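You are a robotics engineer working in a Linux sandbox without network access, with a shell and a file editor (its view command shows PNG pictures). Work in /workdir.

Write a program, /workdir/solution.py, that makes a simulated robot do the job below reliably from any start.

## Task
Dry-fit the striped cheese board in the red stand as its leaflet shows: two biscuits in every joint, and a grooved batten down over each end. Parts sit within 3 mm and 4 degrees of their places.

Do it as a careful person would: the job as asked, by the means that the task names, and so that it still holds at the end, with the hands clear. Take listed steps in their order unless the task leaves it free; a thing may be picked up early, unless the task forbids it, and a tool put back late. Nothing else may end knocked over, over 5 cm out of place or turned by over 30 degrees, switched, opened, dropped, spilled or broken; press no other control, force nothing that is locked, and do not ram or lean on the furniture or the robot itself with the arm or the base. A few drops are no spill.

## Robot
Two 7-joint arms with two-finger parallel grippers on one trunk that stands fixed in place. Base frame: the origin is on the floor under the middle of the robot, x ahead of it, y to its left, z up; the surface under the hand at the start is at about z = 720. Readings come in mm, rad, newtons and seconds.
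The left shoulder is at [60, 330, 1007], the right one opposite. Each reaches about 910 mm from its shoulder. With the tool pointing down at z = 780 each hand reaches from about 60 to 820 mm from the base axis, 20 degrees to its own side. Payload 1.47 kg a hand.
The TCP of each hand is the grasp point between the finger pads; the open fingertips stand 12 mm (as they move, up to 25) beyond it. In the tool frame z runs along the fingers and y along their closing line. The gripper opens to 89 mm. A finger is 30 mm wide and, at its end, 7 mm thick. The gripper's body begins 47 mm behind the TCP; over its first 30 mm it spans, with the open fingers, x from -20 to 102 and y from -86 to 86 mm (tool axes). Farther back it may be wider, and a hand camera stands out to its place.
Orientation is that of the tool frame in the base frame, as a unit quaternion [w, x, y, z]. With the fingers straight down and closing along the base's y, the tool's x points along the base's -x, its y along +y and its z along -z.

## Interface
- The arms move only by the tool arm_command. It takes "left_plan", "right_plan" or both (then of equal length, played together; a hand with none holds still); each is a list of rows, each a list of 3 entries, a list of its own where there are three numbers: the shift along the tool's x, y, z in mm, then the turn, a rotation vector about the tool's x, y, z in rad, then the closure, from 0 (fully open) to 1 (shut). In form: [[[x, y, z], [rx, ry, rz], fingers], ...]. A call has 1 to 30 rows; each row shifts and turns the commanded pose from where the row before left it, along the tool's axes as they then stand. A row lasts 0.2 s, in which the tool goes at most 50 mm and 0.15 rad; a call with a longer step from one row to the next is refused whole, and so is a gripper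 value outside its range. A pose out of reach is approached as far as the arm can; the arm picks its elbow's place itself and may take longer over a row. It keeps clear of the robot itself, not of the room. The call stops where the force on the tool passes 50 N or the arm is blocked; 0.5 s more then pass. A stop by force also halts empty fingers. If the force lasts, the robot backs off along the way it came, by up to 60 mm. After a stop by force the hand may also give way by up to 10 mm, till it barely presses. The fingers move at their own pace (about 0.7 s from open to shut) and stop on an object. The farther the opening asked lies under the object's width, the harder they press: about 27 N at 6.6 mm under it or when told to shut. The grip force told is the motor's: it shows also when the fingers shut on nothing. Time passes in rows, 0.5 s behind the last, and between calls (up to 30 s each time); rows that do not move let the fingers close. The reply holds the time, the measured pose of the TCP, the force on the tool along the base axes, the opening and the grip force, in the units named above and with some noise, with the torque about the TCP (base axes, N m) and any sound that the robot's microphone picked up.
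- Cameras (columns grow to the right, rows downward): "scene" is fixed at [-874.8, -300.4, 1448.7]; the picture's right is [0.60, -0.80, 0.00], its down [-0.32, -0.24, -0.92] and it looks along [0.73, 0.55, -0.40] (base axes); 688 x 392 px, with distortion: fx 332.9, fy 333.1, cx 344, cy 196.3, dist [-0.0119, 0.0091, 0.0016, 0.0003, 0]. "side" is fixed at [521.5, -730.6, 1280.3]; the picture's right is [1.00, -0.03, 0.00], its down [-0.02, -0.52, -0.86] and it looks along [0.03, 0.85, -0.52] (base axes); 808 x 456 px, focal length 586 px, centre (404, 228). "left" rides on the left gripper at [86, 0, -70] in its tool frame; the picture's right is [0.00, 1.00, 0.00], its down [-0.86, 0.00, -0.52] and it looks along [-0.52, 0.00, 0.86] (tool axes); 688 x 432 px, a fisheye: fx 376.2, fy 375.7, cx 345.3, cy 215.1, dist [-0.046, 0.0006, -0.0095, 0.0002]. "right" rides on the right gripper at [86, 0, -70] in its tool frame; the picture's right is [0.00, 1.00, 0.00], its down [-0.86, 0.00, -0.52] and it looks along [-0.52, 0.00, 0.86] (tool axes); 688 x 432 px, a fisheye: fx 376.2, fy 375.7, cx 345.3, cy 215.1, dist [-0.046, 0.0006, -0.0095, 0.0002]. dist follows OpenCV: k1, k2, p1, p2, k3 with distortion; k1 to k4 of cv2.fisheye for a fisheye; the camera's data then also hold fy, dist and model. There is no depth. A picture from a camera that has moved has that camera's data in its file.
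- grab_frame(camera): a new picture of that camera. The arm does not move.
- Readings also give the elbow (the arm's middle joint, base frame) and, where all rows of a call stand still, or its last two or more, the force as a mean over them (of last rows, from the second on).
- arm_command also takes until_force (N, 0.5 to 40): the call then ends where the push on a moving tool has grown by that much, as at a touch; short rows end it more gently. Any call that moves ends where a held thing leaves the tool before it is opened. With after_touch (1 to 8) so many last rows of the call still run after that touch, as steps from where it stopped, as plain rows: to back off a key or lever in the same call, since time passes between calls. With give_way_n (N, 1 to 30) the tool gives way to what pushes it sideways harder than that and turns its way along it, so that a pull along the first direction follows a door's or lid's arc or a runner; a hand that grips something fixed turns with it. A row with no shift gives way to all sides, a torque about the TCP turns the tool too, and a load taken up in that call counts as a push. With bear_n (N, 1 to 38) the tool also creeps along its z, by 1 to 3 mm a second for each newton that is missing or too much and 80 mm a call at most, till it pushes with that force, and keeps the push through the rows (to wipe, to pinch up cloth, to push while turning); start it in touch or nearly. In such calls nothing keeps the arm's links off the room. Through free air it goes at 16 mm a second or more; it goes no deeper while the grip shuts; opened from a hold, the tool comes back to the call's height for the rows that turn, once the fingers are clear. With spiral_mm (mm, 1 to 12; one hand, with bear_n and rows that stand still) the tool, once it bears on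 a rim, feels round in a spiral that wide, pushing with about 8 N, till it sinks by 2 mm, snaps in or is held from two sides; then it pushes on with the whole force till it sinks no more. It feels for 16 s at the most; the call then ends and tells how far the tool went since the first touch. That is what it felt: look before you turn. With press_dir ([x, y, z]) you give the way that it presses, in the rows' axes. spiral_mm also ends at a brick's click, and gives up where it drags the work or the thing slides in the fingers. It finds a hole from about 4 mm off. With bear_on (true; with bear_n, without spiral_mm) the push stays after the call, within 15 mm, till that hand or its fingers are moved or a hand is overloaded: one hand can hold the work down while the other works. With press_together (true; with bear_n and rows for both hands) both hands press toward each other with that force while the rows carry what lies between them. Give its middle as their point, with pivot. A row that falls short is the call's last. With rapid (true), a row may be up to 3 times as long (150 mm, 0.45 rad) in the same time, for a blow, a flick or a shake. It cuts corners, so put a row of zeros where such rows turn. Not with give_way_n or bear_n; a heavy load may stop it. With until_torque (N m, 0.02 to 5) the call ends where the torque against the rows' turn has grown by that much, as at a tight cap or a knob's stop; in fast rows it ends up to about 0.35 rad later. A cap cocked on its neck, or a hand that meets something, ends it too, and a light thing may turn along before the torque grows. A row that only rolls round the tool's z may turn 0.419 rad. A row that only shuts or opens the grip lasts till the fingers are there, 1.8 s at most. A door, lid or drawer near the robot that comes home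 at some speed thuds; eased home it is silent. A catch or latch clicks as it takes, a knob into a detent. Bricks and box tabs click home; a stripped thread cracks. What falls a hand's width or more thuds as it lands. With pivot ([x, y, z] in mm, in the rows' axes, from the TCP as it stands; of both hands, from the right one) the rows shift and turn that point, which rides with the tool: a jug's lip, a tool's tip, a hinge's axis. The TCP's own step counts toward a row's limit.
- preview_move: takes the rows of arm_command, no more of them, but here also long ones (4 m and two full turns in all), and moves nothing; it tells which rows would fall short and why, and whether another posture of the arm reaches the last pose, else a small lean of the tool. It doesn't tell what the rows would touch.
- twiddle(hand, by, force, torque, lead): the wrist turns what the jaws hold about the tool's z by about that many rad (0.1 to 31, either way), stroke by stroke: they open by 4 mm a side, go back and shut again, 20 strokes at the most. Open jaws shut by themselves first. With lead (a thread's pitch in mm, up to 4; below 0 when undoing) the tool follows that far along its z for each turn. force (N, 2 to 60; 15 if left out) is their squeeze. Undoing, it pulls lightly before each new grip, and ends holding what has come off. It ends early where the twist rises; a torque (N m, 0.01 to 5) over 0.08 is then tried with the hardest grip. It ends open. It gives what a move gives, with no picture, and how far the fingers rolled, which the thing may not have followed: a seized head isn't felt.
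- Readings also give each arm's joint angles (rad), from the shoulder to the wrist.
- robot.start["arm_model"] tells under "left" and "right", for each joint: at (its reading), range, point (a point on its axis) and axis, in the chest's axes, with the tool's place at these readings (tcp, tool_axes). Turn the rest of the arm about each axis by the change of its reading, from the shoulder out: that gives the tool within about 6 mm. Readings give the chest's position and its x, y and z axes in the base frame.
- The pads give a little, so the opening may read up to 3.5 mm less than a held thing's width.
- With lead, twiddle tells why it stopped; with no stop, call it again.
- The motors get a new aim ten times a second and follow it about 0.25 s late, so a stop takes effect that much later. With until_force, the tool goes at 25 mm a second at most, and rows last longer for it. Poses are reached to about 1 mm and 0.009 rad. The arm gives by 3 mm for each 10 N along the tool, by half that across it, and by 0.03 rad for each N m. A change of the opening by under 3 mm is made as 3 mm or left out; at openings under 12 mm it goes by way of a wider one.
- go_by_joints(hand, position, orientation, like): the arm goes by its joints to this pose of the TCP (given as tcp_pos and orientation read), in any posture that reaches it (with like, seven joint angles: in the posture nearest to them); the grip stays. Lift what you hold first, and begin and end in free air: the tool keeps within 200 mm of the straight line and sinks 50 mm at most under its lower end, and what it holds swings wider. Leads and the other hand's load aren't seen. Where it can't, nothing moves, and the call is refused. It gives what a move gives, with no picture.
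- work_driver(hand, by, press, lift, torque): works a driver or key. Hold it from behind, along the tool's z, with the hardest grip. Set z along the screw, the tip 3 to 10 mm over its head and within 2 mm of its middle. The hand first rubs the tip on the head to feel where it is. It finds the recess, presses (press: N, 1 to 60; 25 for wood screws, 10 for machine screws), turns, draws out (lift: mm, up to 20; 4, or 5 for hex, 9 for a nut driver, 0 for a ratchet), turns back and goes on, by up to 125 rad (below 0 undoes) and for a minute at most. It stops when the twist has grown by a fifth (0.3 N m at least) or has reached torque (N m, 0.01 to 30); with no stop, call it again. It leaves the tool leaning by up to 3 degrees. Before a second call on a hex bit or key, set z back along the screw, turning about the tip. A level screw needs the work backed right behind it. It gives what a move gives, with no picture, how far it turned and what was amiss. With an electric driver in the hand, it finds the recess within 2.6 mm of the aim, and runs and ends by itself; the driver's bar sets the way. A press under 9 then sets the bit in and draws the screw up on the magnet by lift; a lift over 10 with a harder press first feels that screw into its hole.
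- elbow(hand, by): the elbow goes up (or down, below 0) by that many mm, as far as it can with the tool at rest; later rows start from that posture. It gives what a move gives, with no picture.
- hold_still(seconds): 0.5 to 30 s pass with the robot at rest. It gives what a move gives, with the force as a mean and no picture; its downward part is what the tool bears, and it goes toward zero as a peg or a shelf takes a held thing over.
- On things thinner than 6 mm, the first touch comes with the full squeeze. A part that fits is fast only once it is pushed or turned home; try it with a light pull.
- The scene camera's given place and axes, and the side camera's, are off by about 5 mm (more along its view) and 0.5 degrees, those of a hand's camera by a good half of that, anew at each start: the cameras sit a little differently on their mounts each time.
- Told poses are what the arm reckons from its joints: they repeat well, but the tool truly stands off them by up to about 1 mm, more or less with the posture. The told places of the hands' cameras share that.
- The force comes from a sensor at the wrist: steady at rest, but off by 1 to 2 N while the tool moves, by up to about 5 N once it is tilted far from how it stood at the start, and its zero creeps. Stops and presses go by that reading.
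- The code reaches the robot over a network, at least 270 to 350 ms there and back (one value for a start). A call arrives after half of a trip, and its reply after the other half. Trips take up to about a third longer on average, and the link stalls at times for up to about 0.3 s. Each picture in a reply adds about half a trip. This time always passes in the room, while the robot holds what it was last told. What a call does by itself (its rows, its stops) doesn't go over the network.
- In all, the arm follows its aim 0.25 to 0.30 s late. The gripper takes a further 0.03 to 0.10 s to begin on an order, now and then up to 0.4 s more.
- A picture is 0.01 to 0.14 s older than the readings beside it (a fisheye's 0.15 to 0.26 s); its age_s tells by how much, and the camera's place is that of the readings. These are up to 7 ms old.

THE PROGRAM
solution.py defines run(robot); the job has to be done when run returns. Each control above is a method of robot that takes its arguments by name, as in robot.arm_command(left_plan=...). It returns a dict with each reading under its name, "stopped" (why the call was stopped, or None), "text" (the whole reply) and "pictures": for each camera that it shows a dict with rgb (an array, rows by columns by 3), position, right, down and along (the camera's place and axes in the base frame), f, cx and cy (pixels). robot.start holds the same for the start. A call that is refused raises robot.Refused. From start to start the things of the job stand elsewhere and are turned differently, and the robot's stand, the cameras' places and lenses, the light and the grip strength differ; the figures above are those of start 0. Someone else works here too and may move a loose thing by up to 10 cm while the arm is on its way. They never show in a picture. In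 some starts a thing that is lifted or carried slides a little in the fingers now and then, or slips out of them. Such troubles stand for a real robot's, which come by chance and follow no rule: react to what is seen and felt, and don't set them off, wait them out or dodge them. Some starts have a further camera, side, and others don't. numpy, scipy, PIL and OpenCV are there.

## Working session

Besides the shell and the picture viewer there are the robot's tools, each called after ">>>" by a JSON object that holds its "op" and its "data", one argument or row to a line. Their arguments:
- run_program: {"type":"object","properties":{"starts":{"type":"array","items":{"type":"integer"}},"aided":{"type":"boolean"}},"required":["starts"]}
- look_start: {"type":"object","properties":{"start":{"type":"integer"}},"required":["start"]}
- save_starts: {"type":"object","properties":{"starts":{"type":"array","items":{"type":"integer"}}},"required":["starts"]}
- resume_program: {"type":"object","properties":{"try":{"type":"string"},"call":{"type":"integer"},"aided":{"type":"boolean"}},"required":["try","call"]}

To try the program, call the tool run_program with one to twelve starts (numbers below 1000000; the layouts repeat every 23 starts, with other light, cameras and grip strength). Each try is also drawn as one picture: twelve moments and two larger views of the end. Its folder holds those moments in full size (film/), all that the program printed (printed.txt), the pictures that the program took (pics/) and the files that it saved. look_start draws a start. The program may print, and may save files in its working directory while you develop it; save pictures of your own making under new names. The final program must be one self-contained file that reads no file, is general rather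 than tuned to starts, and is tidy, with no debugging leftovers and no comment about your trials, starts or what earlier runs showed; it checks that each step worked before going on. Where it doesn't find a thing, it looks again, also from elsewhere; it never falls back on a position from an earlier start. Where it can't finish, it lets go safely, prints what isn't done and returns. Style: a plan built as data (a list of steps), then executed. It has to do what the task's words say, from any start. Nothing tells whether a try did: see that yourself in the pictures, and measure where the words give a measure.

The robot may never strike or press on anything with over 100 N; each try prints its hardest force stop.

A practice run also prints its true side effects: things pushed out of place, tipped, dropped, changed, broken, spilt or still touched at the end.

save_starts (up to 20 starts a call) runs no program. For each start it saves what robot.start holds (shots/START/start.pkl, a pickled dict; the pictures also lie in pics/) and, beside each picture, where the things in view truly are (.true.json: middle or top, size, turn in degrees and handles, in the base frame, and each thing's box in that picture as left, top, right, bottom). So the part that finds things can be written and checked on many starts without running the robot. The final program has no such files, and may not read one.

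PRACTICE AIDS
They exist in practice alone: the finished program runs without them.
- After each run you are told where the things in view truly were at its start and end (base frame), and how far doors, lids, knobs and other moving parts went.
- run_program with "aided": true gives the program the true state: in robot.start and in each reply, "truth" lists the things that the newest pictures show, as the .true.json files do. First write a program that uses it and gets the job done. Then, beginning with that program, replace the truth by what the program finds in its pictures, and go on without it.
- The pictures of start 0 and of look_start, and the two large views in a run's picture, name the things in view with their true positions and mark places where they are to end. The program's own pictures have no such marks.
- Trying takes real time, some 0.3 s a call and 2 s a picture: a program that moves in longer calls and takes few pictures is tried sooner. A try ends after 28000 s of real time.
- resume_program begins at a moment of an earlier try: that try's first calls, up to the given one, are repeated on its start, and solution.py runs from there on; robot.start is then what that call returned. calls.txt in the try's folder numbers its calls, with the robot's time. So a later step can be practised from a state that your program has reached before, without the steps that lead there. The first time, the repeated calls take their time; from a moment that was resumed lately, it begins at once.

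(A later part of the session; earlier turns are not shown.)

```bash
cd /workdir; md5sum solution.py; ls runs/039_start122; cat runs/039_start122/printed.txt; ls runs/039_start122/pics | grep -v json | tail -80 | tr '\n' ' '
```

```text
a94dbdd4db3329b0f1de33087a828a9f  solution.py
calls.txt
film
film.png
pics
printed.txt
solution.py
fit right batten: the batten is not seen in its place
fit right batten: the left hand did not get the batten (opening 18.1)
fit right batten: the right hand did not get the batten (opening 18.5)
fit right batten: the right hand did not get the batten (opening 18.5)
fit right batten: the left hand did not get the batten (opening 18.1)
fit right batten: the left hand did not get the batten (opening 21.1)
fit right batten: the right hand did not get the batten (opening 18.1)
fit right batten: the left hand did not get the batten (opening 0.0)
fit right batten: the right hand did not get the batten (opening 0.0)
fit right batten: no hand can pick the fallen batten up
fit right batten: no hand can pick the fallen batten up
fit right batten: no hand can pick the fallen batten up
Not done: fit right batten; fit left batten; look the battens over; take the hands away
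713_right.png 718_right.png 720_right.png 722_right.png 732_right.png 734_right.png 736_right.png 738_right.png 748_right.png 750_right.png 752_right.png 754_right.png 763_right.png 768_right.png 772_left.png 774_left.png 776_left.png 778_left.png 781_right.png 783_right.png 785_right.png 787_right.png 789_right.png 791_right.png 798_right.png 803_right.png 805_right.png 807_right.png 813_right.png 815_right.png 817_right.png 819_right.png 831_right.png 836_right.png 838_right.png 840_right.png 846_right.png 851_right.png 853_right.png 855_right.png 866_right.png 868_right.png 871_left.png 873_left.png 875_left.png 877_left.png 880_right.png 882_right.png 884_right.png 886_right.png 888_right.png 890_right.png 902_right.png 907_right.png 909_right.png 911_right.png 920_right.png 922_right.png 924_right.png 926_right.png 937_right.png 939_right.png 941_right.png 944_right.png 953_left.png 958_left.png 960_left.png 962_left.png 970_right.png 972_right.png 975_left.png 977_left.png 979_left.png 981_left.png 984_right.png 986_right.png 989_right.png 991_right.png 993_right.png 995_right.png 
```

```bash
cd /workdir; cat src/50_job.py
```

```text
# ---------------------------------------------------------------- the job

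# Where the hands look from: x, y, z and lean in degrees. The later rounds are for what the first doesn't show.
SURVEY_ROUNDS = [{"left": [(580, 400, 1020, 42), (580, 170, 1020, 42)],
                  "right": [(580, -350, 1020, 42), (580, -120, 1020, 42)]},
                 {"left": [(690, 330, 1010, 36), (520, 60, 980, 30)],
                  "right": [(690, -250, 1040, 36), (520, -250, 980, 30)]}]
STUDY_ANGLES = [(0, 62), (30, 38), (0, 18), (-30, 38)]  # pitch and lean in degrees
SIDE_STEP = np.array([-45.0, 0.0, 0.0])  # toward the robot, to see past a held part
SEARCH = (0, 0.9, -0.9, 1.8, -1.8, 2.7, -2.7)  # across the board
FOOT_SEARCH = ((0, 0.3), (1.8, 1.2), (2.8, -0.6), (3.8, 2.2), (4.8, -1.6), (5.8, 0.3))  # toward board and robot
SEATED, RACKED = 5.5, 3.0  # a part that misses its joint, or its slot in the rack, stops twice as high
BATTEN_STAND_OFF = 2.5
FOLLOW = 0.4  # the share of its offset across the board that a stave passes on to the next
TOLERANCE = {STAVE_SHAPE: 1.6, BISCUIT_SHAPE: 2.3, BATTEN_SHAPE: 1.8}  # beyond which a part is set right
WORTH_A_LOOK, LIKE_ENOUGH = 0.45, 0.6  # likenesses of stray wood to a part
DRAG_PRESS = 1.5  # mm by which the arm is made to give, for about 5 N
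ATTEMPTS = 12


def eased(hand, part):
    """The tool pose that brings the held part to this pose, tilted no more than the arm's reach asks for."""
    tools = [tilted(part, tilt) * hand.load.pose.inverse() for tilt in EASED]
    return next((tool for tool in tools if hand.stretch(tool) <= MOST_STRETCH), min(tools, key=hand.stretch))


def beside(part):
    """A part at its place, and ever farther to either side of it."""
    return [Part(part.kind, part.pose * Pose([0, across, 0])) for across in SEARCH]


def swung_in(batten):
    """A batten at its place, and with its foot ever nearer to the board: each press on the rim of the stand's pocket
    turns it outward between the fingers."""
    fingers, near_side = UP * 30.0, -np.sign(batten.pose.R[0, 1])
    for inward, nearer in FOOT_SEARCH:
        R = turn([0, -inward / (fingers[2] + BATTEN[2] / 2), 0])
        yield Part(batten.kind, batten.pose * Pose(fingers - R @ fingers + [0.4, near_side * nearer, 0], R))


def present_hold(hand):
    """The hold that a hand has on its load."""
    grip = Grip(hand, hand.load.pose.inverse(), hand.grip_width, hand.origin.grip.depth, 0.0)
    return Hold(grip, hand.held(), 0, 0.0, 0.0)


def as_lying(load):
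    """A held part turned to lie lengthwise under the tool."""
    flat = [side for side in SIDES if side.R[2, load.kind.shape.half.argmax()] == 0]
    return Part(load.kind, min(flat, key=lambda side: (side * load.pose.inverse()).R[2, 2]), True, True)


def looking_at(hand, R, point, distance):
    """The tool pose of this orientation from which the camera looks straight at a point."""
    camera = Pose(R=R) * hand.mount
    return Pose(point - camera.to_base([0, 0, distance]), R)


class Job:
    def __init__(self, robot):
        self.hands = [Hand(robot, side) for side in ("left", "right")]
        self.steps = leaflet_steps()
        self.stand, self.rack, self.holder = None, None, None
        self.slots = []  # of the rack, as boxes
        self.bare = np.zeros((len(PlanView.X), len(PlanView.Y)), bool)
        self.loose = []
        self.fitted = {}  # for each step done, its part as seen, in the stand's axes
        self.put_in = {}  # for each step whose part has gone in, the hold by which it did
        self.doubts = []  # the places at which a part could not be taken
        self.study_turns = itertools.cycle((0.0, 0.3, -0.3))  # so that a second study of a part gives new pictures
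        self.active = None

    # The scene

    def board(self, without=None):
        """The parts that have been put in."""
        return [self.fitted.get(step, step.part).carried(self.stand) for step in self.put_in if step is not without]

    def open_steps(self):
        return [step for step in self.steps if step not in self.fitted]

    def fixtures(self):
        return [box for box in (self.stand and STAND_SHAPE.box(self.stand), self.rack, self.holder) if box]

    def obstacles(self, without=None):
        """Everything on the bench but a loose part or that of a step."""
        return self.fixtures() + [part.box for part in self.loose + self.board(without) if part is not without]

    def wooden(self, without=None):
        """The wooden things whose places are known."""
        return [part.box for part in self.loose + self.board() if part is not without]

    def stray_wood(self, views, without=None):
        hollows = [Box(self.stand.raised((STAND[2] - POCKET[2]) / 2), POCKET / 2), *self.slots]
        wooden = self.wooden(without) + [self.holder] * bool(self.holder)
        return StrayWood(views, wooden, self.obstacles(without), hollows)

    def use(self, hand):
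        """Makes room for this hand."""
        self.active = hand
        for other in self.hands:
            if other is not hand and other.miss(other.rest) > 20.0:
                other.retire(self.obstacles() + hand.boxes())

    def get_ready(self):
        for hand in self.hands:
            hand.retire(self.obstacles())

    def overview(self, hand, stations):
        """Views of the bench from above. The first ones also show where the camera sits on the hand."""
        self.use(hand)
        hand.open(FULL_OPENING)
        shots = []
        for *point, lean in stations:
            hand.travel(Pose(point, orientation(0, 0, math.radians(lean))), self.obstacles())
            shots.append((hand.picture(), hand.tool))
        if hand.mount is NOMINAL_MOUNT:
            mount, share = calibrate_mount([picture for picture, _ in shots])
            if share < 0.5:
                raise Mishap(f"the {hand.side} camera does not show the fingers clearly")
            hand.mount = mount
            hand.bench = PlanView(hand.view(*shots[-1])).bench
        return [hand.view(*shot).behind([part.box for part in self.board()]) for shot in shots]

    def missing(self):
        """The kinds of the parts that are neither fitted nor known on the bench, largest first."""
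        kinds = Counter(step.part.kind for step in self.open_steps()) - Counter(part.kind for part in self.loose)
        return sorted(kinds.elements(), key=lambda kind: -kind.shape.half.prod())

    def survey(self):
        """Finds the stand and the parts that are not in it yet. If any is missing, it looks again from elsewhere, and
        then for parts that have fallen."""
        views, found = [], []
        for stations in SURVEY_ROUNDS:
            for hand in sorted(self.hands, key=lambda hand: hand is not self.active):
                views += self.overview(hand, stations[hand.side])
            survey = Survey(views)
            self.bare |= survey.bare
            self.stand, self.rack = self.stand or survey.stand(), self.rack or survey.rack()
            if self.stand and self.rack:
                self.loose = found
                parts = survey.parts(self.missing(), self.rack, self.slots, self.holder, self.wooden())
                found += [part for part in parts if self.doubts_about(part) < 2]
                if not self.missing():
                    break
        if not (self.stand and self.rack):
            raise Mishap("the stand or the biscuit rack is not to be seen")
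        self.holder = self.holder or holder_of([part for part in self.loose if part.kind is GROOVED_BATTEN])
        self.slots = self.slots or [part.box.grown(1.0) for part in self.loose if part.kind is OVAL_BISCUIT]
        maybe_in = [step.part.kind for step in self.open_steps() if step in self.put_in]
        for kind in self.missing():
            pose, likeness = self.stray_wood(views).find(kind.shape, self.bench_area())
            if likeness > (LIKE_ENOUGH if kind in maybe_in else WORTH_A_LOOK):
                self.loose.append(Part(kind, pose, free=True, fallen=True))
        for part in self.loose:
            self.bare |= (part.free and not part.fallen) & (part.box.distance(PlanView.grid(part.pose.p[2])) < 30)

    def bench_area(self):
        """Where on the plan a part may lie."""
        area = cv2.morphologyEx(self.bare.astype(np.uint8), cv2.MORPH_CLOSE, np.ones((41, 41), np.uint8)) > 0
        fixtures = np.any([box.distance(PlanView.grid(box.pose.p[2])) < 30 for box in self.fixtures()], axis=0)
        return (area | fixtures) & (PlanView.X < FARTHEST_X)[:, None]

    def take_bearings(self, hand):
        """Looks closely at the stand, whose height is known, to learn how far the hand's readings are off in height."""
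        self.use(hand)
        hand.open(STAVE[1], wait=False)
        R = orientation(-hand.mirror * math.pi / 2, 0, math.radians(38))
        view = hand.look_from(looking_at(hand, R, self.stand.p, 250.0), self.obstacles())
        pose, share = locate([view.behind([part.box for part in self.loose])], STAND_SHAPE, self.stand,
                             [8, 6, 5, 0, 0, 0.015], [3, 3, 3, 0.004, 0.004, 0.008], BENCH_Z + STAND[2] - 6.0)
        if share < 0.5:
            raise Mishap("the stand is not to be seen clearly")
        hand.allow_for(pose.p[2] - self.stand.p[2])
        self.stand = squared(pose, self.stand.p[2])

    def recover(self):
        """After a mishap: empties the hand, draws it back and finds all parts anew."""
        self.clear_hand()
        self.survey()

    def clear_hand(self):
        hand = self.active
        if hand and hand.load:
            self.put_back(hand)
        elif hand:
            hand.open(hand.opening + 2 * FINGER_ROOM if hand.closure == 1.0 and hand.opening > 1.0 else hand.opening)
            hand.play([hand.within_reach(hand.aim.raised(70.0))], 20.0)

    def lay_down(self):
        """Lowers whatever a hand still holds till it touches, and lets it go."""
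        for hand in self.hands:
            if hand.load:
                hand.feel(hand.within_reach(hand.aim.raised(BENCH_Z - hand.aim.p[2])), 3.0, 8.0)
                self.let_go(hand, LIFT)

    # Taking a part

    @contextlib.contextmanager
    def doubting(self, part):
        """Notes the place if a part can't be taken there."""
        try:
            yield
        except Mishap:
            self.doubts.append(part.pose.p)
            raise

    def doubts_about(self, part):
        return sum(part.box.distance(point) < 5.0 for point in self.doubts)

    def sight(self, view, part):
        """Where a resting part is in a close picture."""
        if part.kind is GROOVED_BATTEN:
            return locate_standing_batten([view], part.pose.p, 6.0)
        shift = (min(25.0, part.kind.shape.half[0] / 3), 7.0, 7.0)
        return locate_resting([view], part.kind.shape, part.pose, shift, 0.08, part.floor)

    def look_before_taking(self, transfer):
        """Looks at the part from above its grip, and tells whether it is near enough to where it was thought to be."""
        hold, hand, part = transfer.take, transfer.take.grip.hand, transfer.take.part
        self.use(hand)
        hand.open(hold.opening, wait=False)
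        top = part.pose.p + UP * (part.box.corners()[:, 2].max() - part.pose.p[2])
        distance = 205.0 if part.kind.shape is STAVE_SHAPE else 165.0
        view = hand.look_from(looking_at(hand, hold.tool().R, top, distance), self.obstacles(),
                              [hold.tool(LIFT), hold.tool()], transfer.put.tool())
        pose, share = self.sight(view, part)
        if share < 0.45 or is_shifted_lengthwise(view, part.kind.shape, pose):
            raise Mishap(f"the {part.kind.name} is not where it was seen")
        turned, part.pose = np.linalg.norm(turn_between(part.pose.R, pose.R)), squared(pose, part.pose.p[2])
        return turned < 0.15 and hold.stretch() < MOST_STRETCH + 2.0

    def is_still_there(self, hold, strict):
        """Goes over the part and makes sure that nobody has moved it meanwhile."""
        hand, part = hold.grip.hand, hold.part
        hand.travel(hold.tool(hold.grip.depth + HOVER), self.obstacles())
        view, shape = hand.view(), part.kind.shape
        pose, share = locate_resting([view], shape, part.pose, 5.0, 0.04, part.floor, whole=strict)
        seen = share > 0.42 and not is_shifted_lengthwise(view, shape, pose) if strict else share > 0.3
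        return seen and np.linalg.norm((pose.p - part.pose.p)[:2]) < 4.0

    def take(self, hold):
        """Grips the part from above it and lifts it."""
        hand, part = hold.grip.hand, hold.part
        with self.doubting(part):
            self.grasp(hold)
        self.loose.remove(part)
        hand.origin = hold
        hand.play([hand.aim.shifted(way_up(part, hand.aim) * hold.lift)], 12.0)

    def grasp(self, hold):
        hand, part = hold.grip.hand, hold.part
        thin = part.kind is OVAL_BISCUIT and hold.grip.depth < 1.0  # the fingertips then go down till they touch
        if hand.feel(hold.tool(-4.0 * thin), 4.0 if thin else 5.0) and not (thin and hand.miss(hold.tool(-3.0)) < 6.0):
            raise Mishap(f"the {hand.side} hand met something on its way down to the {part.kind.name}")
        hand.shut(Part(part.kind, tilted(part, hold.tilt)), hold.grip.width)

    def fetch(self, part, plan):
        """Plans a transfer of a part, looks at the part, plans again if need be, and takes it."""
        with self.doubting(part):
            for looks in range(4):
                transfer = plan()
                if transfer is None:
                    return None
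                if self.look_before_taking(transfer) and self.is_still_there(transfer.take, strict=looks < 2):
                    break
            else:
                raise Mishap(f"the looks at the {part.kind.name} disagree")
        self.take(transfer.take)
        return transfer

    def let_go(self, hand, depth):
        hand.open(hand.grip_width + 2 * FINGER_ROOM)
        hand.play([hand.aim.raised(depth + 12.0)], 20.0)

    # Setting a part aside

    def obstacles_at(self, step, without):
        """What will be in the way when it is this step's turn."""
        earlier = self.steps[:self.steps.index(step)]
        due = {other.part.kind for other in earlier} - {other.part.kind for other in self.steps[len(earlier):]}
        return (self.fixtures() + [other.part.carried(self.stand).box.grown([0, 6, 0]) for other in earlier]
                + [part.box for part in self.loose if part is not without and part.kind not in due])

    def plan_aside(self, takes, part, step):
        obstacles, place = self.obstacles(part), step.part.carried(self.stand)
        spots = Room(self.bare, obstacles).spots(Part(part.kind, part.pose))
        return plan_setting_aside(takes, place, spots, self.hands, obstacles, self.obstacles_at(step, part))

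    def set_aside(self, part, step):
        """Stands a part on the bench where it can be taken up for its step."""
        def plan():
            grips = fitting_grips(self.hands, part.kind) + carrying_grips(self.hands, part)
< truncated lines 294-386 >
...fallen part up and, unless that grip will do, passes it to the other hand. Where it lies badly for
        that, it is first laid between the hands or slid into the open. Returns the hold by which it can be fitted."""
        for _ in range(5):
            self.study(part)
            obstacles = self.obstacles(part)
            wider = [box.grown(1.5 * self.doubts_about(part)) for box in obstacles]
            for pose in part.twins(0) if part.kind is GROOVED_BATTEN else ():
                part.pose = pose
                if transfer := plan_fitting(self.hands, part, place, wider):
                    self.pick_up(transfer.take, transfer.put.tool())
                    return transfer.put
            takes = best_grips(taking_holds(rescue_grips(self.hands, part), part), wider, 8)
            if handover := plan_handover(takes, place, self.hands, self.obstacles()):
                self.pick_up(handover.take, handover.offering)
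                return self.pass_on(handover.take.grip.hand, place)
            room = Room(self.bare, obstacles)
            if transfer := plan_laying_out(takes, room.spots(part), obstacles):
                self.pick_up(transfer.take, transfer.put.tool())
                part = self.set_down(transfer.put)
            elif slide := plan_drag(self.hands, part, room, obstacles):
                self.drag(*slide)
            else:
                break
        raise Mishap(f"no hand can pick the fallen {part.kind.name} up")

    def see_offered(self, giver, handover):
        """The other hand looks twice at the part in this one. Tells whether it is about where it was assumed to be."""
        grip = handover.grip
        taker, part, shape = grip.hand, giver.held(), giver.load.kind.outline
        taker.open(grip.width + 2 * FINGER_ROOM, wait=False)
        tool, views = part.pose * grip.tool, []
        for R in (turn(0.5 * unit(np.cross(giver.tool.R[:, 2], tool.R[:, 2]))) @ tool.R, tool.R):
            looking = looking_at(taker, R, tool.p, 150.0 + 0.5 * shape.half.max())
            view = taker.look_from(looking, self.obstacles() + giver.boxes(), [tool], handover.put.tool())
            views.append(view.behind([box.carried(giver.tool) for box in finger_boxes(giver.opening)]))
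        pose = right_way_round(views, Part(part.kind, locate_offered(views, shape, part.pose)))
        giver.load.pose = giver.tool.inverse() * pose
        return np.linalg.norm(turn_between(pose.R, part.pose.R)) < 0.25 and np.linalg.norm(pose.p - part.pose.p) < 12.0

    def take_over(self, giver, handover):
        """The other hand grips the part that this one offers. Whichever is left without it draws back."""
        grip, tool = handover.put.grip, giver.held().pose * handover.grip.tool
        taker, part = grip.hand, Part(giver.load.kind, tool * grip.tool.inverse())
        taker.travel(backed_off(tool), self.obstacles() + giver.boxes(), [tool])
        try:
            if taker.feel(tool, 5.0):
                raise Mishap(f"the {taker.side} hand met something on its way to the {part.kind.name}")
            taker.shut(part, grip.width)
            taker.origin = replace(giver.origin, grip=grip)
        finally:
            empty, self.active = (giver, taker) if taker.load else (taker, giver)
            empty.open((giver.grip_width if taker.load else grip.width) + 2 * FINGER_ROOM)
            empty.play([backed_off(empty.aim)], 12.0)
        self.use(taker)

    def pass_on(self, giver, place):
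        """Passes the held part to the other hand. Returns the hold by which that one can fit it."""
        for _ in range(3):
            self.use(giver)
            handover = plan_handover([present_hold(giver)], place, self.hands, self.obstacles())
            if handover is None:
                break
            giver.travel(handover.offering, self.obstacles())
            if self.see_offered(giver, handover):
                self.take_over(giver, handover)
                return handover.put
        raise Mishap(f"the {place.kind.name} could not be passed from hand to hand")

    # Fitting a part

    def stand_in(self, view):
        """The stand's pose as this picture shows it."""
        view = view.behind([part.box for part in self.board()])
        pose, share = locate_top([view], STAND_SHAPE, self.stand, (7.0, 4.0, 0.0), 0.015, whole=False)
        return squared(pose, self.stand.p[2]) if share > 0.4 else self.stand

    def seat_in(self, view, step):
        """The stand's axes as the joint for this step has them in this picture. A biscuit goes by the stave under it;
        other parts do so in part, to keep the board from wandering off the stand's middle."""
        staves = [part.pose for part in self.fitted.values() if part.kind.shape is STAVE_SHAPE]
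        if not staves:
            return self.stand_in(view)
        top, expected = staves[-1], self.stand * staves[-1]
        pose, share = best_fit(locate_top([view], STAVE_SHAPE, expected, (14.0, across, 5.0), twist, whole=False)
                               for across, twist in ((1.5, 0.012), (5.0, 0.025)))  # a joint may outshine the top
        if share < 0.4:
            raise Mishap("the board is not to be seen clearly")
        follow = 1.0 if step.part.kind is OVAL_BISCUIT else FOLLOW
        return squared(pose, expected.p[2]) * top.inverse() * Pose.level([0, follow * top.p[1], 0], follow * top.yaw)

    def take_aim(self, hold, step):
        """Looks at the held part and the board together. Returns the part at its place, as seen, and how far the board
        overhangs that place: along the board, a batten goes by the stand."""
        hand, kind, pose = hold.grip.hand, hold.part.kind, hold.part.pose
        vantage = SIDE_STEP + UP * (kind.travel + 14.0)
        if kind is OVAL_BISCUIT:
            back = -hold.tool().R[:, 2] @ self.stand.R[:, 0]
            vantage = UP * 55.0 + self.stand.R[:, 0] * (math.copysign(SLOT_OFFSET, back) - step.part.pose.p[0])
        way_in = [eased(hand, Part(kind, pose.raised(height))) for height in np.linspace(kind.travel + 4.0, 0, 3)]
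        view = hand.look_from(pose.shifted(vantage) * hand.load.pose.inverse(), self.obstacles(), way_in)
        expected = hand.held().pose
        seen, share = locate_held(view, kind.shape, expected)
        if share > 0.4:
            hand.load.pose = between_pads(hand.tool.inverse() * seen)
        if share <= 0.4 or (kind is GROOVED_BATTEN and np.linalg.norm(seen.p - expected.p) > 4.0):
            raise Mishap(f"the {kind.name} has slid in the fingers")
        view, in_stand = view.behind([hand.held().box.grown(1.5)]), self.stand.inverse() * pose
        goal = self.seat_in(view, step) * in_stand
        overhang = goal.to_local(self.stand_in(view).to_base(in_stand.p))[0] if kind is GROOVED_BATTEN else 0.0
        return Part(kind, goal * Pose([overhang, 0, 0])), overhang

    def lower(self, hand, goal, start, end, force):
        """Lowers the held part, feeling its way, between two heights over a pose. Returns the height it got to."""
        hand.settle(eased(hand, Part(goal.kind, goal.pose.raised(start))), UP)
        hand.feel(eased(hand, Part(goal.kind, goal.pose.raised(end))), force, 2.0 if start - end < 30 else 5.0)
        return hand.held().pose.p[2] - goal.pose.p[2]

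    def search(self, hand, places, start, seated=SEATED):
        """Lowers the held part onto one place after the other, till it gets down, or much farther than before."""
        for place in places:
            height = self.lower(hand, place, start, -6.0, place.kind.push)
            if height < seated:
                return True
            start, seated = min(start, height + 5.0), max(seated, height - 6.5)
        return False

    def seat(self, hand, goal, overhang):
        """Puts the held part into its joint. A batten slides down a little off the board and closes up at the foot."""
        kind, start = goal.kind, goal.kind.travel + 4.0
        if kind is not GROOVED_BATTEN:
            return self.search(hand, beside(goal), start)
        foot, stand_off = POCKET[2] + 4.0, max(BATTEN_STAND_OFF, overhang + 1.0)
        for place in beside(goal):
            height = self.lower(hand, Part(kind, place.pose * Pose([-stand_off, 0, 0])), start, foot, kind.push)
            if height < foot + 3.0:
                return self.search(hand, swung_in(goal), foot)
            stand_off += 0.5 if height > kind.travel - STAVE[2] / 2 else 2.5  # farther down, a stave juts out
            start = height + 5.0
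        return False

    def see_fitted(self, step, aside):
        """Looks at a part that has been put in. Returns its pose and its place as seen, or None."""
        hold = self.put_in[step]
        hand, kind, meant = hold.grip.hand, hold.part.kind, hold.part
        top = meant.pose.raised(kind.shape.half[2]).p
        tool = looking_at(hand, hold.tool().R, top, 215.0 if kind.shape is STAVE_SHAPE else 170.0)
        view = hand.look_from(tool.shifted(SIDE_STEP * aside), self.obstacles())
        axes = self.seat_in(view.behind([meant.box]), step) if kind is OVAL_BISCUIT else self.stand_in(view)
        place = axes * self.stand.inverse() * meant.pose
        if kind is OVAL_BISCUIT:
            leeway = [3, 0.4, 0.7, 0.02, 0.02, 0.004]
            pose, share = locate([view], kind.shape, place, [4, 0.6, 0, 0, 0, 0], leeway, place.p[2] - 1.0)
        else:
            pose, share = locate_in_stand(view, kind.shape, place)
        return (squared(pose, place.p[2]), place) if share > (0.4 if kind is OVAL_BISCUIT else 0.6) else None

    def check(self, step):
        """Makes sure that a part sits in its place, and sets it right where two looks show that it doesn't."""
        hold, kind = self.put_in[step], step.part.kind
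        self.use(hold.grip.hand)
        hold.grip.hand.open(hold.grip.width + 2 * FINGER_ROOM, wait=False)
        for tries_left in (2, 1, 0):
            looks = []
            for aside in (2.0, 1.0, 1.5) if kind is OVAL_BISCUIT else (0.0, 1.0, 0.5):
                look = self.see_fitted(step, aside) if len(looks) < 2 else None
                if look:
                    seen, place = look
                    offset, twist = (seen.p - place.p) @ self.stand.R, turn_between(place.R, seen.R)
                    if abs(offset[0]) < (TOLERANCE[kind.shape] if tries_left else 3.0):
                        self.fitted[step] = Part(kind, Pose(step.part.pose.p + offset, turn(twist) @ step.part.pose.R))
                        return
                    looks.append((Part(kind, seen), offset[0]))
            if not looks or not tries_left:
                break
            self.set_right(step, *looks[0])
        raise Mishap(f"the {kind.name} is not seen in its place")

    def set_right(self, step, part, offset):
        """Takes hold of a part in the board again and moves it back along the board by most of its offset."""
        hold = Hold(self.put_in[step].grip, part, self.put_in[step].tilt, 0.0, 0.0)
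        hand = hold.grip.hand
        hand.travel(hold.tool(hold.grip.depth + HOVER), self.obstacles(step))
        self.grasp(hold)
        hand.play([hand.aim.raised(4.0)])
        goal = Part(part.kind, part.pose.shifted(-0.75 * offset * self.stand.R[:, 0]))
        self.lower(hand, goal, 4.0, -6.0, part.kind.push)
        self.let_go(hand, hold.grip.depth)

    def fetch_for(self, step):
        """Gets a part for this step into a hand that can fit it."""
        kind, place = step.part.kind, step.part.carried(self.stand)
        parts = [part for part in self.loose if part.kind is kind]
        parts.sort(key=lambda part: part.pose.p[0] * (1 if kind is GROOVED_BATTEN else -1))
        if not parts:
            raise Mishap(f"no {kind.name} is to be seen")
        for part in parts:
            if part.fallen:
                return self.retrieve(part, place)
        transfer = None
        for part in parts:
            transfer = transfer or self.fetch(part, lambda: plan_fitting(self.hands, part, place, self.obstacles(part)))
        if transfer is None:
            part = self.set_aside(parts[0], step)
            transfer = part and self.fetch(part, lambda: plan_fitting(self.hands, part, place, self.obstacles(part)))
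        if transfer is None:
            raise Mishap(f"no hand can fit the {kind.name}")
        return transfer.put

    def insert(self, step):
        """Fetches a part for this step and puts it in. A batten that has met something needs a new grip."""
        if step.part.kind.shape is STAVE_SHAPE:
            self.bring_out_staves()
        hold = self.fetch_for(step)
        hand, kind = hold.grip.hand, step.part.kind
        for _ in range(1 if kind is GROOVED_BATTEN else 2):
            goal, overhang = self.take_aim(hold, step)
            self.put_in[step] = hold  # should it slip out now, it may well drop into its place
            if self.seat(hand, goal, overhang):
                return self.let_go(hand, hold.grip.depth)
            del self.put_in[step]
            hand.play([eased(hand, Part(kind, goal.pose.raised(kind.travel + 10.0)))], 12.0)
        raise Mishap(f"the {kind.name} does not go in")

    def fit(self, step):
        """Does a step and checks it. A part that went in counts as fallen out again if none is missing on the bench."""
        if step.part.kind not in self.missing():
            self.put_in.pop(step, None)
        if step not in self.put_in:
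            self.insert(step)
        self.check(step)

    def look_over(self):
        """Makes sure that neither batten has pushed the other out of its place."""
        for step in sorted(self.steps[-2:], key=lambda step: step in self.fitted):
            self.fitted.pop(step, None)
            self.fit(step)


def run(robot):
    job = Job(robot)
    plan = [("bring the hands to the bench", job.get_ready),
            ("find the parts", job.survey),
            *[(f"take the {hand.side} hand's bearings", functools.partial(job.take_bearings, hand))
              for hand in job.hands[::-1]],
            *[(f"fit {step.name}", functools.partial(job.fit, step)) for step in job.steps],
            ("look the battens over", job.look_over),
            ("take the hands away", job.get_ready)]
    troubles = Mishap, robot.Refused, ValueError, ZeroDivisionError  # the last two where a picture shows too little
    for done, (name, action) in enumerate(plan):
        for attempt in range(ATTEMPTS):
            try:
                if attempt:
                    job.recover()
                action()
                break
            except troubles as trouble:
                print(f"{name}: {trouble}")
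        else:
            for last_action in (job.clear_hand, job.lay_down, job.get_ready):
                with contextlib.suppress(*troubles):
                    last_action()
            print("Not done: " + "; ".join(name for name, _ in plan[done:]))
            return
    print("The board is dry-fitted.")
```

```bash
cd /workdir; sed -n 290,390p src/50_job.py; cat dev/replay.py; sed -n 700,800p runs/039_start122/calls.txt | cut -c1-160
```

```text
    def set_aside(self, part, step):
        """Stands a part on the bench where it can be taken up for its step."""
        def plan():
            grips = fitting_grips(self.hands, part.kind) + carrying_grips(self.hands, part)
            return self.plan_aside(best_grips(taking_holds(grips, part), self.obstacles(part)), part, step)

        transfer = self.fetch(part, plan)
        return transfer and self.set_down(transfer.put)

    def set_down(self, hold, height=15.0):
        hand, spot = hold.grip.hand, hold.part
        tool = tilted(spot, hold.tilt) * hand.load.pose.inverse()
        hand.travel(tool.raised(height), self.obstacles(), [tool])
        hand.feel(tool.raised(-6.0), 3.0, 2.0)
        moved = Part(spot.kind, squared(hand.held().pose, spot.pose.p[2]), True, spot.fallen)
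        self.loose.append(moved)
        self.let_go(hand, hold.grip.depth)
        return moved

    def put_back(self, hand):
        """Puts a held biscuit back in the rack if it came from there, and any other part on the bench."""
        hold, kind = hand.origin, hand.load.kind
        self.use(hand)
        hand.play([hand.within_reach(hand.aim.raised(min(kind.travel + 20.0, 1100.0 - hand.aim.p[2])))], 12.0)
        if kind is OVAL_BISCUIT and not hold.part.fallen:
            hand.travel(eased(hand, Part(kind, hold.part.pose.raised(30.0))), self.obstacles())
            self.search(hand, beside(hold.part), 26.0, RACKED)
            return self.let_go(hand, hold.grip.depth)
        step, held = next(step for step in self.open_steps() if step.part.kind is kind), [present_hold(hand)]
        lying_spots = Room(self.bare, self.obstacles()).spots(as_lying(hand.load))
        transfer = (kind is not OVAL_BISCUIT and self.plan_aside(held, hand.load, step)
                    or plan_laying_out(held, lying_spots, self.obstacles()))
        if not transfer and (hold.part.fallen or not hold.part.free):
            raise Mishap(f"there is no room to put the {kind.name} down")
        self.set_down(transfer.put if transfer else hold, 45.0)

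    def stave_steps(self):
        """Each loose stave with the step that it is meant for: of two alike, the harder one to get goes first."""
        pairs, left = [], sorted(self.loose, key=lambda part: -part.pose.p[0])
        for step in self.steps:
            part = next((part for part in left if part.kind is step.part.kind), None)
            if step not in self.fitted and part and part.kind.shape is STAVE_SHAPE:
                pairs.append((part, step))
                left.remove(part)
        return pairs

    def bring_out_staves(self):
        """Moves the staves that the rising board would shut in."""
        for part, step in self.stave_steps()[1:]:
            place = step.part.carried(self.stand)
            if not (part.fallen or plan_fitting(self.hands, part, place, self.obstacles_at(step, part))):
                self.set_aside(part, step)

    # Getting a fallen part back

    def study(self, part):
        """Locates a fallen part by looking at it closely from several sides."""
        hand = min(self.hands, key=lambda hand: np.linalg.norm(hand.shoulder - part.pose.p))
        self.use(hand)
        hand.open(FULL_OPENING, wait=False)
        shape, views = part.kind.outline, []
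        azimuth = math.atan2(*(part.pose.p - hand.shoulder)[1::-1]) + next(self.study_turns)
        for pitch, lean in np.radians(STUDY_ANGLES):
            tool = looking_at(hand, orientation(azimuth, pitch, lean), part.pose.p, 130.0 + shape.half.max())
            with contextlib.suppress(Mishap):
                views.append(hand.look_from(tool, self.obstacles()))
        wood = self.stray_wood(views, part)
        near = np.linalg.norm(PlanView.grid(part.pose.p[2]) - part.pose.p, axis=-1) < 50.0 + 1.5 * shape.half.max()
        pose, likeness = wood.find(shape, self.bench_area() & near) if len(views) > 1 else (None, 0.0)
        if likeness < LIKE_ENOUGH:
            self.doubts = [point for point in self.doubts if part.box.distance(point) > 5.0]  # it may be upright
            raise Mishap(f"the fallen {part.kind.name} is not to be seen clearly")
        part.pose = wood.sharpened(shape, pose)
        part.pose = right_way_round(wood.views, part)

    def pick_up(self, hold, carry):
        hand = hold.grip.hand
        self.use(hand)
        hand.open(hold.opening)
        hand.travel(hold.tool(LIFT), self.obstacles(), [hold.tool()], carry)
        self.take(hold)

    def drag(self, hold, shift):
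        """Sets the fingertips on a part and slides it along."""
        hand, part = hold.grip.hand, hold.part
        self.use(hand)
        hand.open(0.0)
        hand.travel(hold.tool(LIFT), self.obstacles(), [hold.tool(), hold.tool().shifted(shift)])
        if hand.feel(hold.tool(-8.0), 3.0):
            start = hand.aim.raised(-DRAG_PRESS)
            hand.play([start])
            hand.feel(start.shifted(shift), 15.0, 8.0)
            part.pose = part.pose.shifted((hand.tool.p - start.p) * [1, 1, 0])
        hand.play([hand.within_reach(hand.aim.raised(LIFT))], 12.0)

    def retrieve(self, part, place):
        """Picks a fallen part up and, unless that grip will do, passes it to the other hand. Where it lies badly for
        that, it is first laid between the hands or slid into the open. Returns the hold by which it can be fitted."""
        for _ in range(5):
            self.study(part)
            obstacles = self.obstacles(part)
exec(open('/workdir/solution.py').read())
import json,glob
from PIL import Image
def pic(run,name):
    d=json.load(open(f'/workdir/runs/{run}/pics/{name}.json')); d['rgb']=np.array(Image.open(f'/workdir/runs/{run}/pics/{name}.png').convert('RGB')); return d
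def tool_of(d):
    R=np.column_stack([d['right'],d['down'],d['along']]); u,_,vt=np.linalg.svd(R)
    return Pose(d['position'],u@vt)*NOMINAL_MOUNT.inverse()
def mounts(run):
    out={}
    for side in ('left','right'):
        names=[f.split('/')[-1][:-5] for f in sorted(glob.glob(f'/workdir/runs/{run}/pics/*_{side}.json'))][1:3]
        out[side]=calibrate_mount([pic(run,n) for n in names])[0]
    return out
def view_of(run,name,M,opening,dz=0.0):
    d=pic(run,name); tool=tool_of(d).raised(-dz)
    return View(d,tool*M[name.split('_')[1]]).behind([b.grown(0.7).carried(tool) for b in finger_boxes(opening)])
700 1606.9 s elbow
701 1610.4 s go_by_joints
702 1613.3 s arm_command
703 1613.6 s grab_frame
704 1616.8 s arm_command
705 1618.5 s arm_command
706 1620.6 s arm_command
707 1620.9 s grab_frame
708 1623.6 s arm_command
709 1623.9 s grab_frame
710 1631.5 s arm_command
711 1631.8 s grab_frame
712 1634.9 s arm_command
713 1635.3 s grab_frame
714 1638.9 s arm_command
715 1641.4 s arm_command
716 1641.7 s grab_frame
717 1644.1 s arm_command
718 1644.5 s grab_frame
719 1658.2 s arm_command
720 1658.6 s grab_frame
721 1661.1 s arm_command
722 1661.5 s grab_frame
723 1665.0 s arm_command
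724 1665.4 s grab_frame
725 1668.4 s arm_command
726 1668.8 s grab_frame
727 1679.4 s arm_command
728 1681.7 s arm_command
729 1684.7 s arm_command
730 1686.2 s arm_command
731 1688.5 s arm_command
732 1688.9 s grab_frame
733 1692.8 s arm_command
734 1694.0 s elbow
735 1697.0 s go_by_joints
736 1700.6 s arm_command
737 1701.0 s grab_frame
738 1704.5 s arm_command
739 1704.9 s grab_frame
740 1708.5 s arm_command
741 1708.9 s grab_frame
742 1720.9 s arm_command
743 1724.2 s arm_command
744 1727.3 s arm_command
745 1728.8 s arm_command
746 1732.4 s arm_command
747 1732.7 s grab_frame
748 1735.2 s arm_command
749 1735.6 s grab_frame
750 1739.3 s arm_command
751 1739.7 s grab_frame
752 1743.2 s arm_command
753 1743.6 s grab_frame
754 1755.7 s arm_command
755 1758.4 s arm_command
756 1761.4 s arm_command
757 1762.5 s arm_command
758 1767.3 s arm_command
759 1768.8 s arm_command
760 1772.7 s arm_command
761 1774.1 s elbow
762 1777.2 s go_by_joints
763 1780.7 s arm_command
764 1781.1 s grab_frame
765 1785.1 s arm_command
766 1786.2 s elbow
767 1788.5 s go_by_joints
768 1792.6 s arm_command
769 1793.0 s grab_frame
770 1796.6 s arm_command
771 1796.9 s grab_frame
772 1800.5 s arm_command
773 1800.8 s grab_frame
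774 1811.0 s arm_command
775 1813.5 s arm_command
776 1816.6 s arm_command
777 1818.1 s arm_command
778 1820.5 s arm_command
779 1820.8 s grab_frame
780 1825.1 s arm_command
781 1826.2 s elbow
782 1828.7 s go_by_joints
783 1832.2 s arm_command
784 1832.6 s grab_frame
785 1836.2 s arm_command
786 1836.5 s grab_frame
787 1839.4 s arm_command
788 1839.8 s grab_frame
789 1851.5 s arm_command
790 1853.9 s arm_command
791 1857.4 s arm_command
792 1858.6 s arm_command
793 1863.1 s arm_command
794 1864.6 s arm_command
795 1866.3 s arm_command
796 1868.0 s arm_command
797 1871.1 s arm_command
798 1871.4 s grab_frame
799 1874.1 s arm_command
800 1874.4 s grab_frame
```

```bash
cd /workdir; ls runs/039_start122/pics | grep -v json | tr '\n' ' ' | cut -c1-4000; echo; sed -n 470,580p runs/039_start122/calls.txt | awk '{printf "%s:%s:%s  ", $1,$2,$4}'
```

```text
000_left.png 000_right.png 000_scene.png 000_side.png 006_left.png 009_left.png 013_right.png 015_right.png 022_right.png 026_left.png 028_left.png 031_left.png 037_left.png 047_left.png 050_left.png 052_left.png 059_left.png 069_left.png 071_left.png 074_left.png 080_left.png 089_left.png 095_left.png 097_left.png 1004_right.png 1006_right.png 1008_right.png 1010_right.png 1021_right.png 1026_right.png 1028_right.png 1030_right.png 1040_right.png 1042_right.png 1044_right.png 1046_right.png 104_left.png 1052_right.png 1057_right.png 1059_right.png 1061_right.png 113_left.png 115_left.png 118_left.png 123_left.png 133_left.png 136_right.png 138_right.png 144_right.png 153_right.png 155_right.png 159_left.png 161_left.png 167_left.png 176_left.png 178_left.png 180_left.png 186_left.png 193_left.png 197_right.png 199_right.png 204_right.png 213_right.png 217_left.png 219_left.png 224_left.png 233_left.png 235_left.png 237_left.png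 243_left.png 250_left.png 252_left.png 255_left.png 260_left.png 269_left.png 271_left.png 273_left.png 278_left.png 286_left.png 289_right.png 291_right.png 297_right.png 311_right.png 313_right.png 326_right.png 328_right.png 340_right.png 343_right.png 347_right.png 349_right.png 353_left.png 355_left.png 357_left.png 360_left.png 363_right.png 365_right.png 372_left.png 377_left.png 379_left.png 389_left.png 394_left.png 397_right.png 399_right.png 402_right.png 404_right.png 407_left.png 409_left.png 412_right.png 414_right.png 417_right.png 419_right.png 430_right.png 432_right.png 435_left.png 437_left.png 439_left.png 441_left.png 444_right.png 446_right.png 452_right.png 454_right.png 456_right.png 458_right.png 472_right.png 474_right.png 477_left.png 479_left.png 481_left.png 483_left.png 487_right.png 489_right.png 494_right.png 496_right.png 498_right.png 500_right.png 507_right.png 512_right.png 514_right.png 516_right.png 527_left.png 529_left.png 532_right.png 534_right.png 536_right.png 538_right.png 541_left.png 543_left.png 547_right.png 552_right.png 554_right.png 556_right.png 566_left.png 569_left.png 572_right.png 574_right.png 576_right.png 578_right.png 581_left.png 583_left.png 586_right.png 588_right.png 590_right.png 593_right.png 599_right.png 601_right.png 603_right.png 605_right.png 618_right.png 620_right.png 623_left.png 625_left.png 627_left.png 629_left.png 632_right.png 634_right.png 636_right.png 642_right.png 644_right.png 646_right.png 657_right.png 662_right.png 665_right.png 667_right.png 676_left.png 678_left.png 681_right.png 683_right.png 685_right.png 687_right.png 690_left.png 692_left.png 696_right.png 698_right.png 700_right.png 702_right.png 713_right.png 718_right.png 720_right.png 722_right.png 732_right.png 734_right.png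 736_right.png 738_right.png 748_right.png 750_right.png 752_right.png 754_right.png 763_right.png 768_right.png 772_left.png 774_left.png 776_left.png 778_left.png 781_right.png 783_right.png 785_right.png 787_right.png 789_right.png 791_right.png 798_right.png 803_right.png 805_right.png 807_right.png 813_right.png 815_right.png 817_right.png 819_right.png 831_right.png 836_right.png 838_right.png 840_right.png 846_right.png 851_right.png 853_right.png 855_right.png 866_right.png 868_right.png 871_left.png 873_left.png 875_left.png 877_left.png 880_right.png 882_right.png 884_right.png 886_right.png 888_right.png 890_right.png 902_right.png 907_right.png 909_right.png 911_right.png 920_right.png 922_right.png 924_right.png 926_right.png 937_right.png 939_right.png 941_right.png 944_right.png 953_left.png 958_left.png 960_left.png 962_left.png 970_right.png 972_right.png 975_left.png 977_left.png 979_left.png 981_left.png 984_right.png 986_right.png 989_right.png 991_right.png 993_right.png 995_right.png 

470:991.8:arm_command  471:992.2:grab_frame  472:994.9:arm_command  473:995.2:grab_frame  474:998.2:arm_command  475:1000.3:arm_command  476:1000.7:grab_frame  477:1003.4:arm_command  478:1003.8:grab_frame  479:1011.0:arm_command  480:1011.4:grab_frame  481:1013.9:arm_command  482:1014.2:grab_frame  483:1016.7:arm_command  484:1018.8:arm_command  485:1019.2:grab_frame  486:1022.3:arm_command  487:1022.7:grab_frame  488:1036.0:arm_command  489:1039.6:arm_command  490:1040.0:grab_frame  491:1044.0:arm_command  492:1045.1:elbow  493:1047.0:go_by_joints  494:1050.5:arm_command  495:1050.9:grab_frame  496:1054.4:arm_command  497:1054.8:grab_frame  498:1057.8:arm_command  499:1058.1:grab_frame  500:1071.7:arm_command  501:1073.2:arm_command  502:1077.0:arm_command  503:1079.7:arm_command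  504:1080.9:arm_command  505:1082.2:arm_command  506:1083.8:arm_command  507:1085.3:arm_command  508:1088.9:arm_command  509:1089.2:grab_frame  510:1092.0:arm_command  511:1092.3:grab_frame  512:1095.3:arm_command  513:1097.4:arm_command  514:1097.7:grab_frame  515:1100.4:arm_command  516:1100.7:grab_frame  517:1108.5:arm_command  518:1108.9:grab_frame  519:1111.3:arm_command  520:1111.7:grab_frame  521:1114.1:arm_command  522:1116.2:arm_command  523:1116.6:grab_frame  524:1119.8:arm_command  525:1120.1:grab_frame  526:1138.5:arm_command  527:1142.4:arm_command  528:1142.8:grab_frame  529:1145.3:arm_command  530:1145.6:grab_frame  531:1149.1:arm_command  532:1149.5:grab_frame  533:1153.1:arm_command  534:1153.5:grab_frame  535:1165.4:arm_command  536:1168.8:arm_command  537:1171.8:arm_command  538:1173.4:arm_command  539:1177.0:arm_command  540:1177.3:grab_frame  541:1179.8:arm_command  542:1180.1:grab_frame  543:1183.7:arm_command  544:1184.0:grab_frame  545:1187.6:arm_command  546:1188.0:grab_frame  547:1199.4:arm_command  548:1203.5:arm_command  549:1204.7:elbow  550:1206.8:go_by_joints  551:1212.4:arm_command  552:1215.1:arm_command  553:1216.6:arm_command  554:1217.9:arm_command  555:1219.6:arm_command  556:1221.4:arm_command  557:1225.1:arm_command  558:1225.5:grab_frame  559:1228.2:arm_command  560:1228.6:grab_frame  561:1231.7:arm_command  562:1233.9:arm_command  563:1234.3:grab_frame  564:1237.0:arm_command  565:1237.3:grab_frame  566:1245.8:arm_command  567:1246.1:grab_frame  568:1249.2:arm_command  569:1249.6:grab_frame  570:1253.2:arm_command  571:1255.8:arm_command  572:1256.1:grab_frame  573:1258.6:arm_command  574:1258.9:grab_frame  575:1273.1:arm_command  576:1273.5:grab_frame  577:1277.3:arm_command  578:1278.5:elbow  579:1282.0:go_by_joints  580:1285.7:arm_command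  
```

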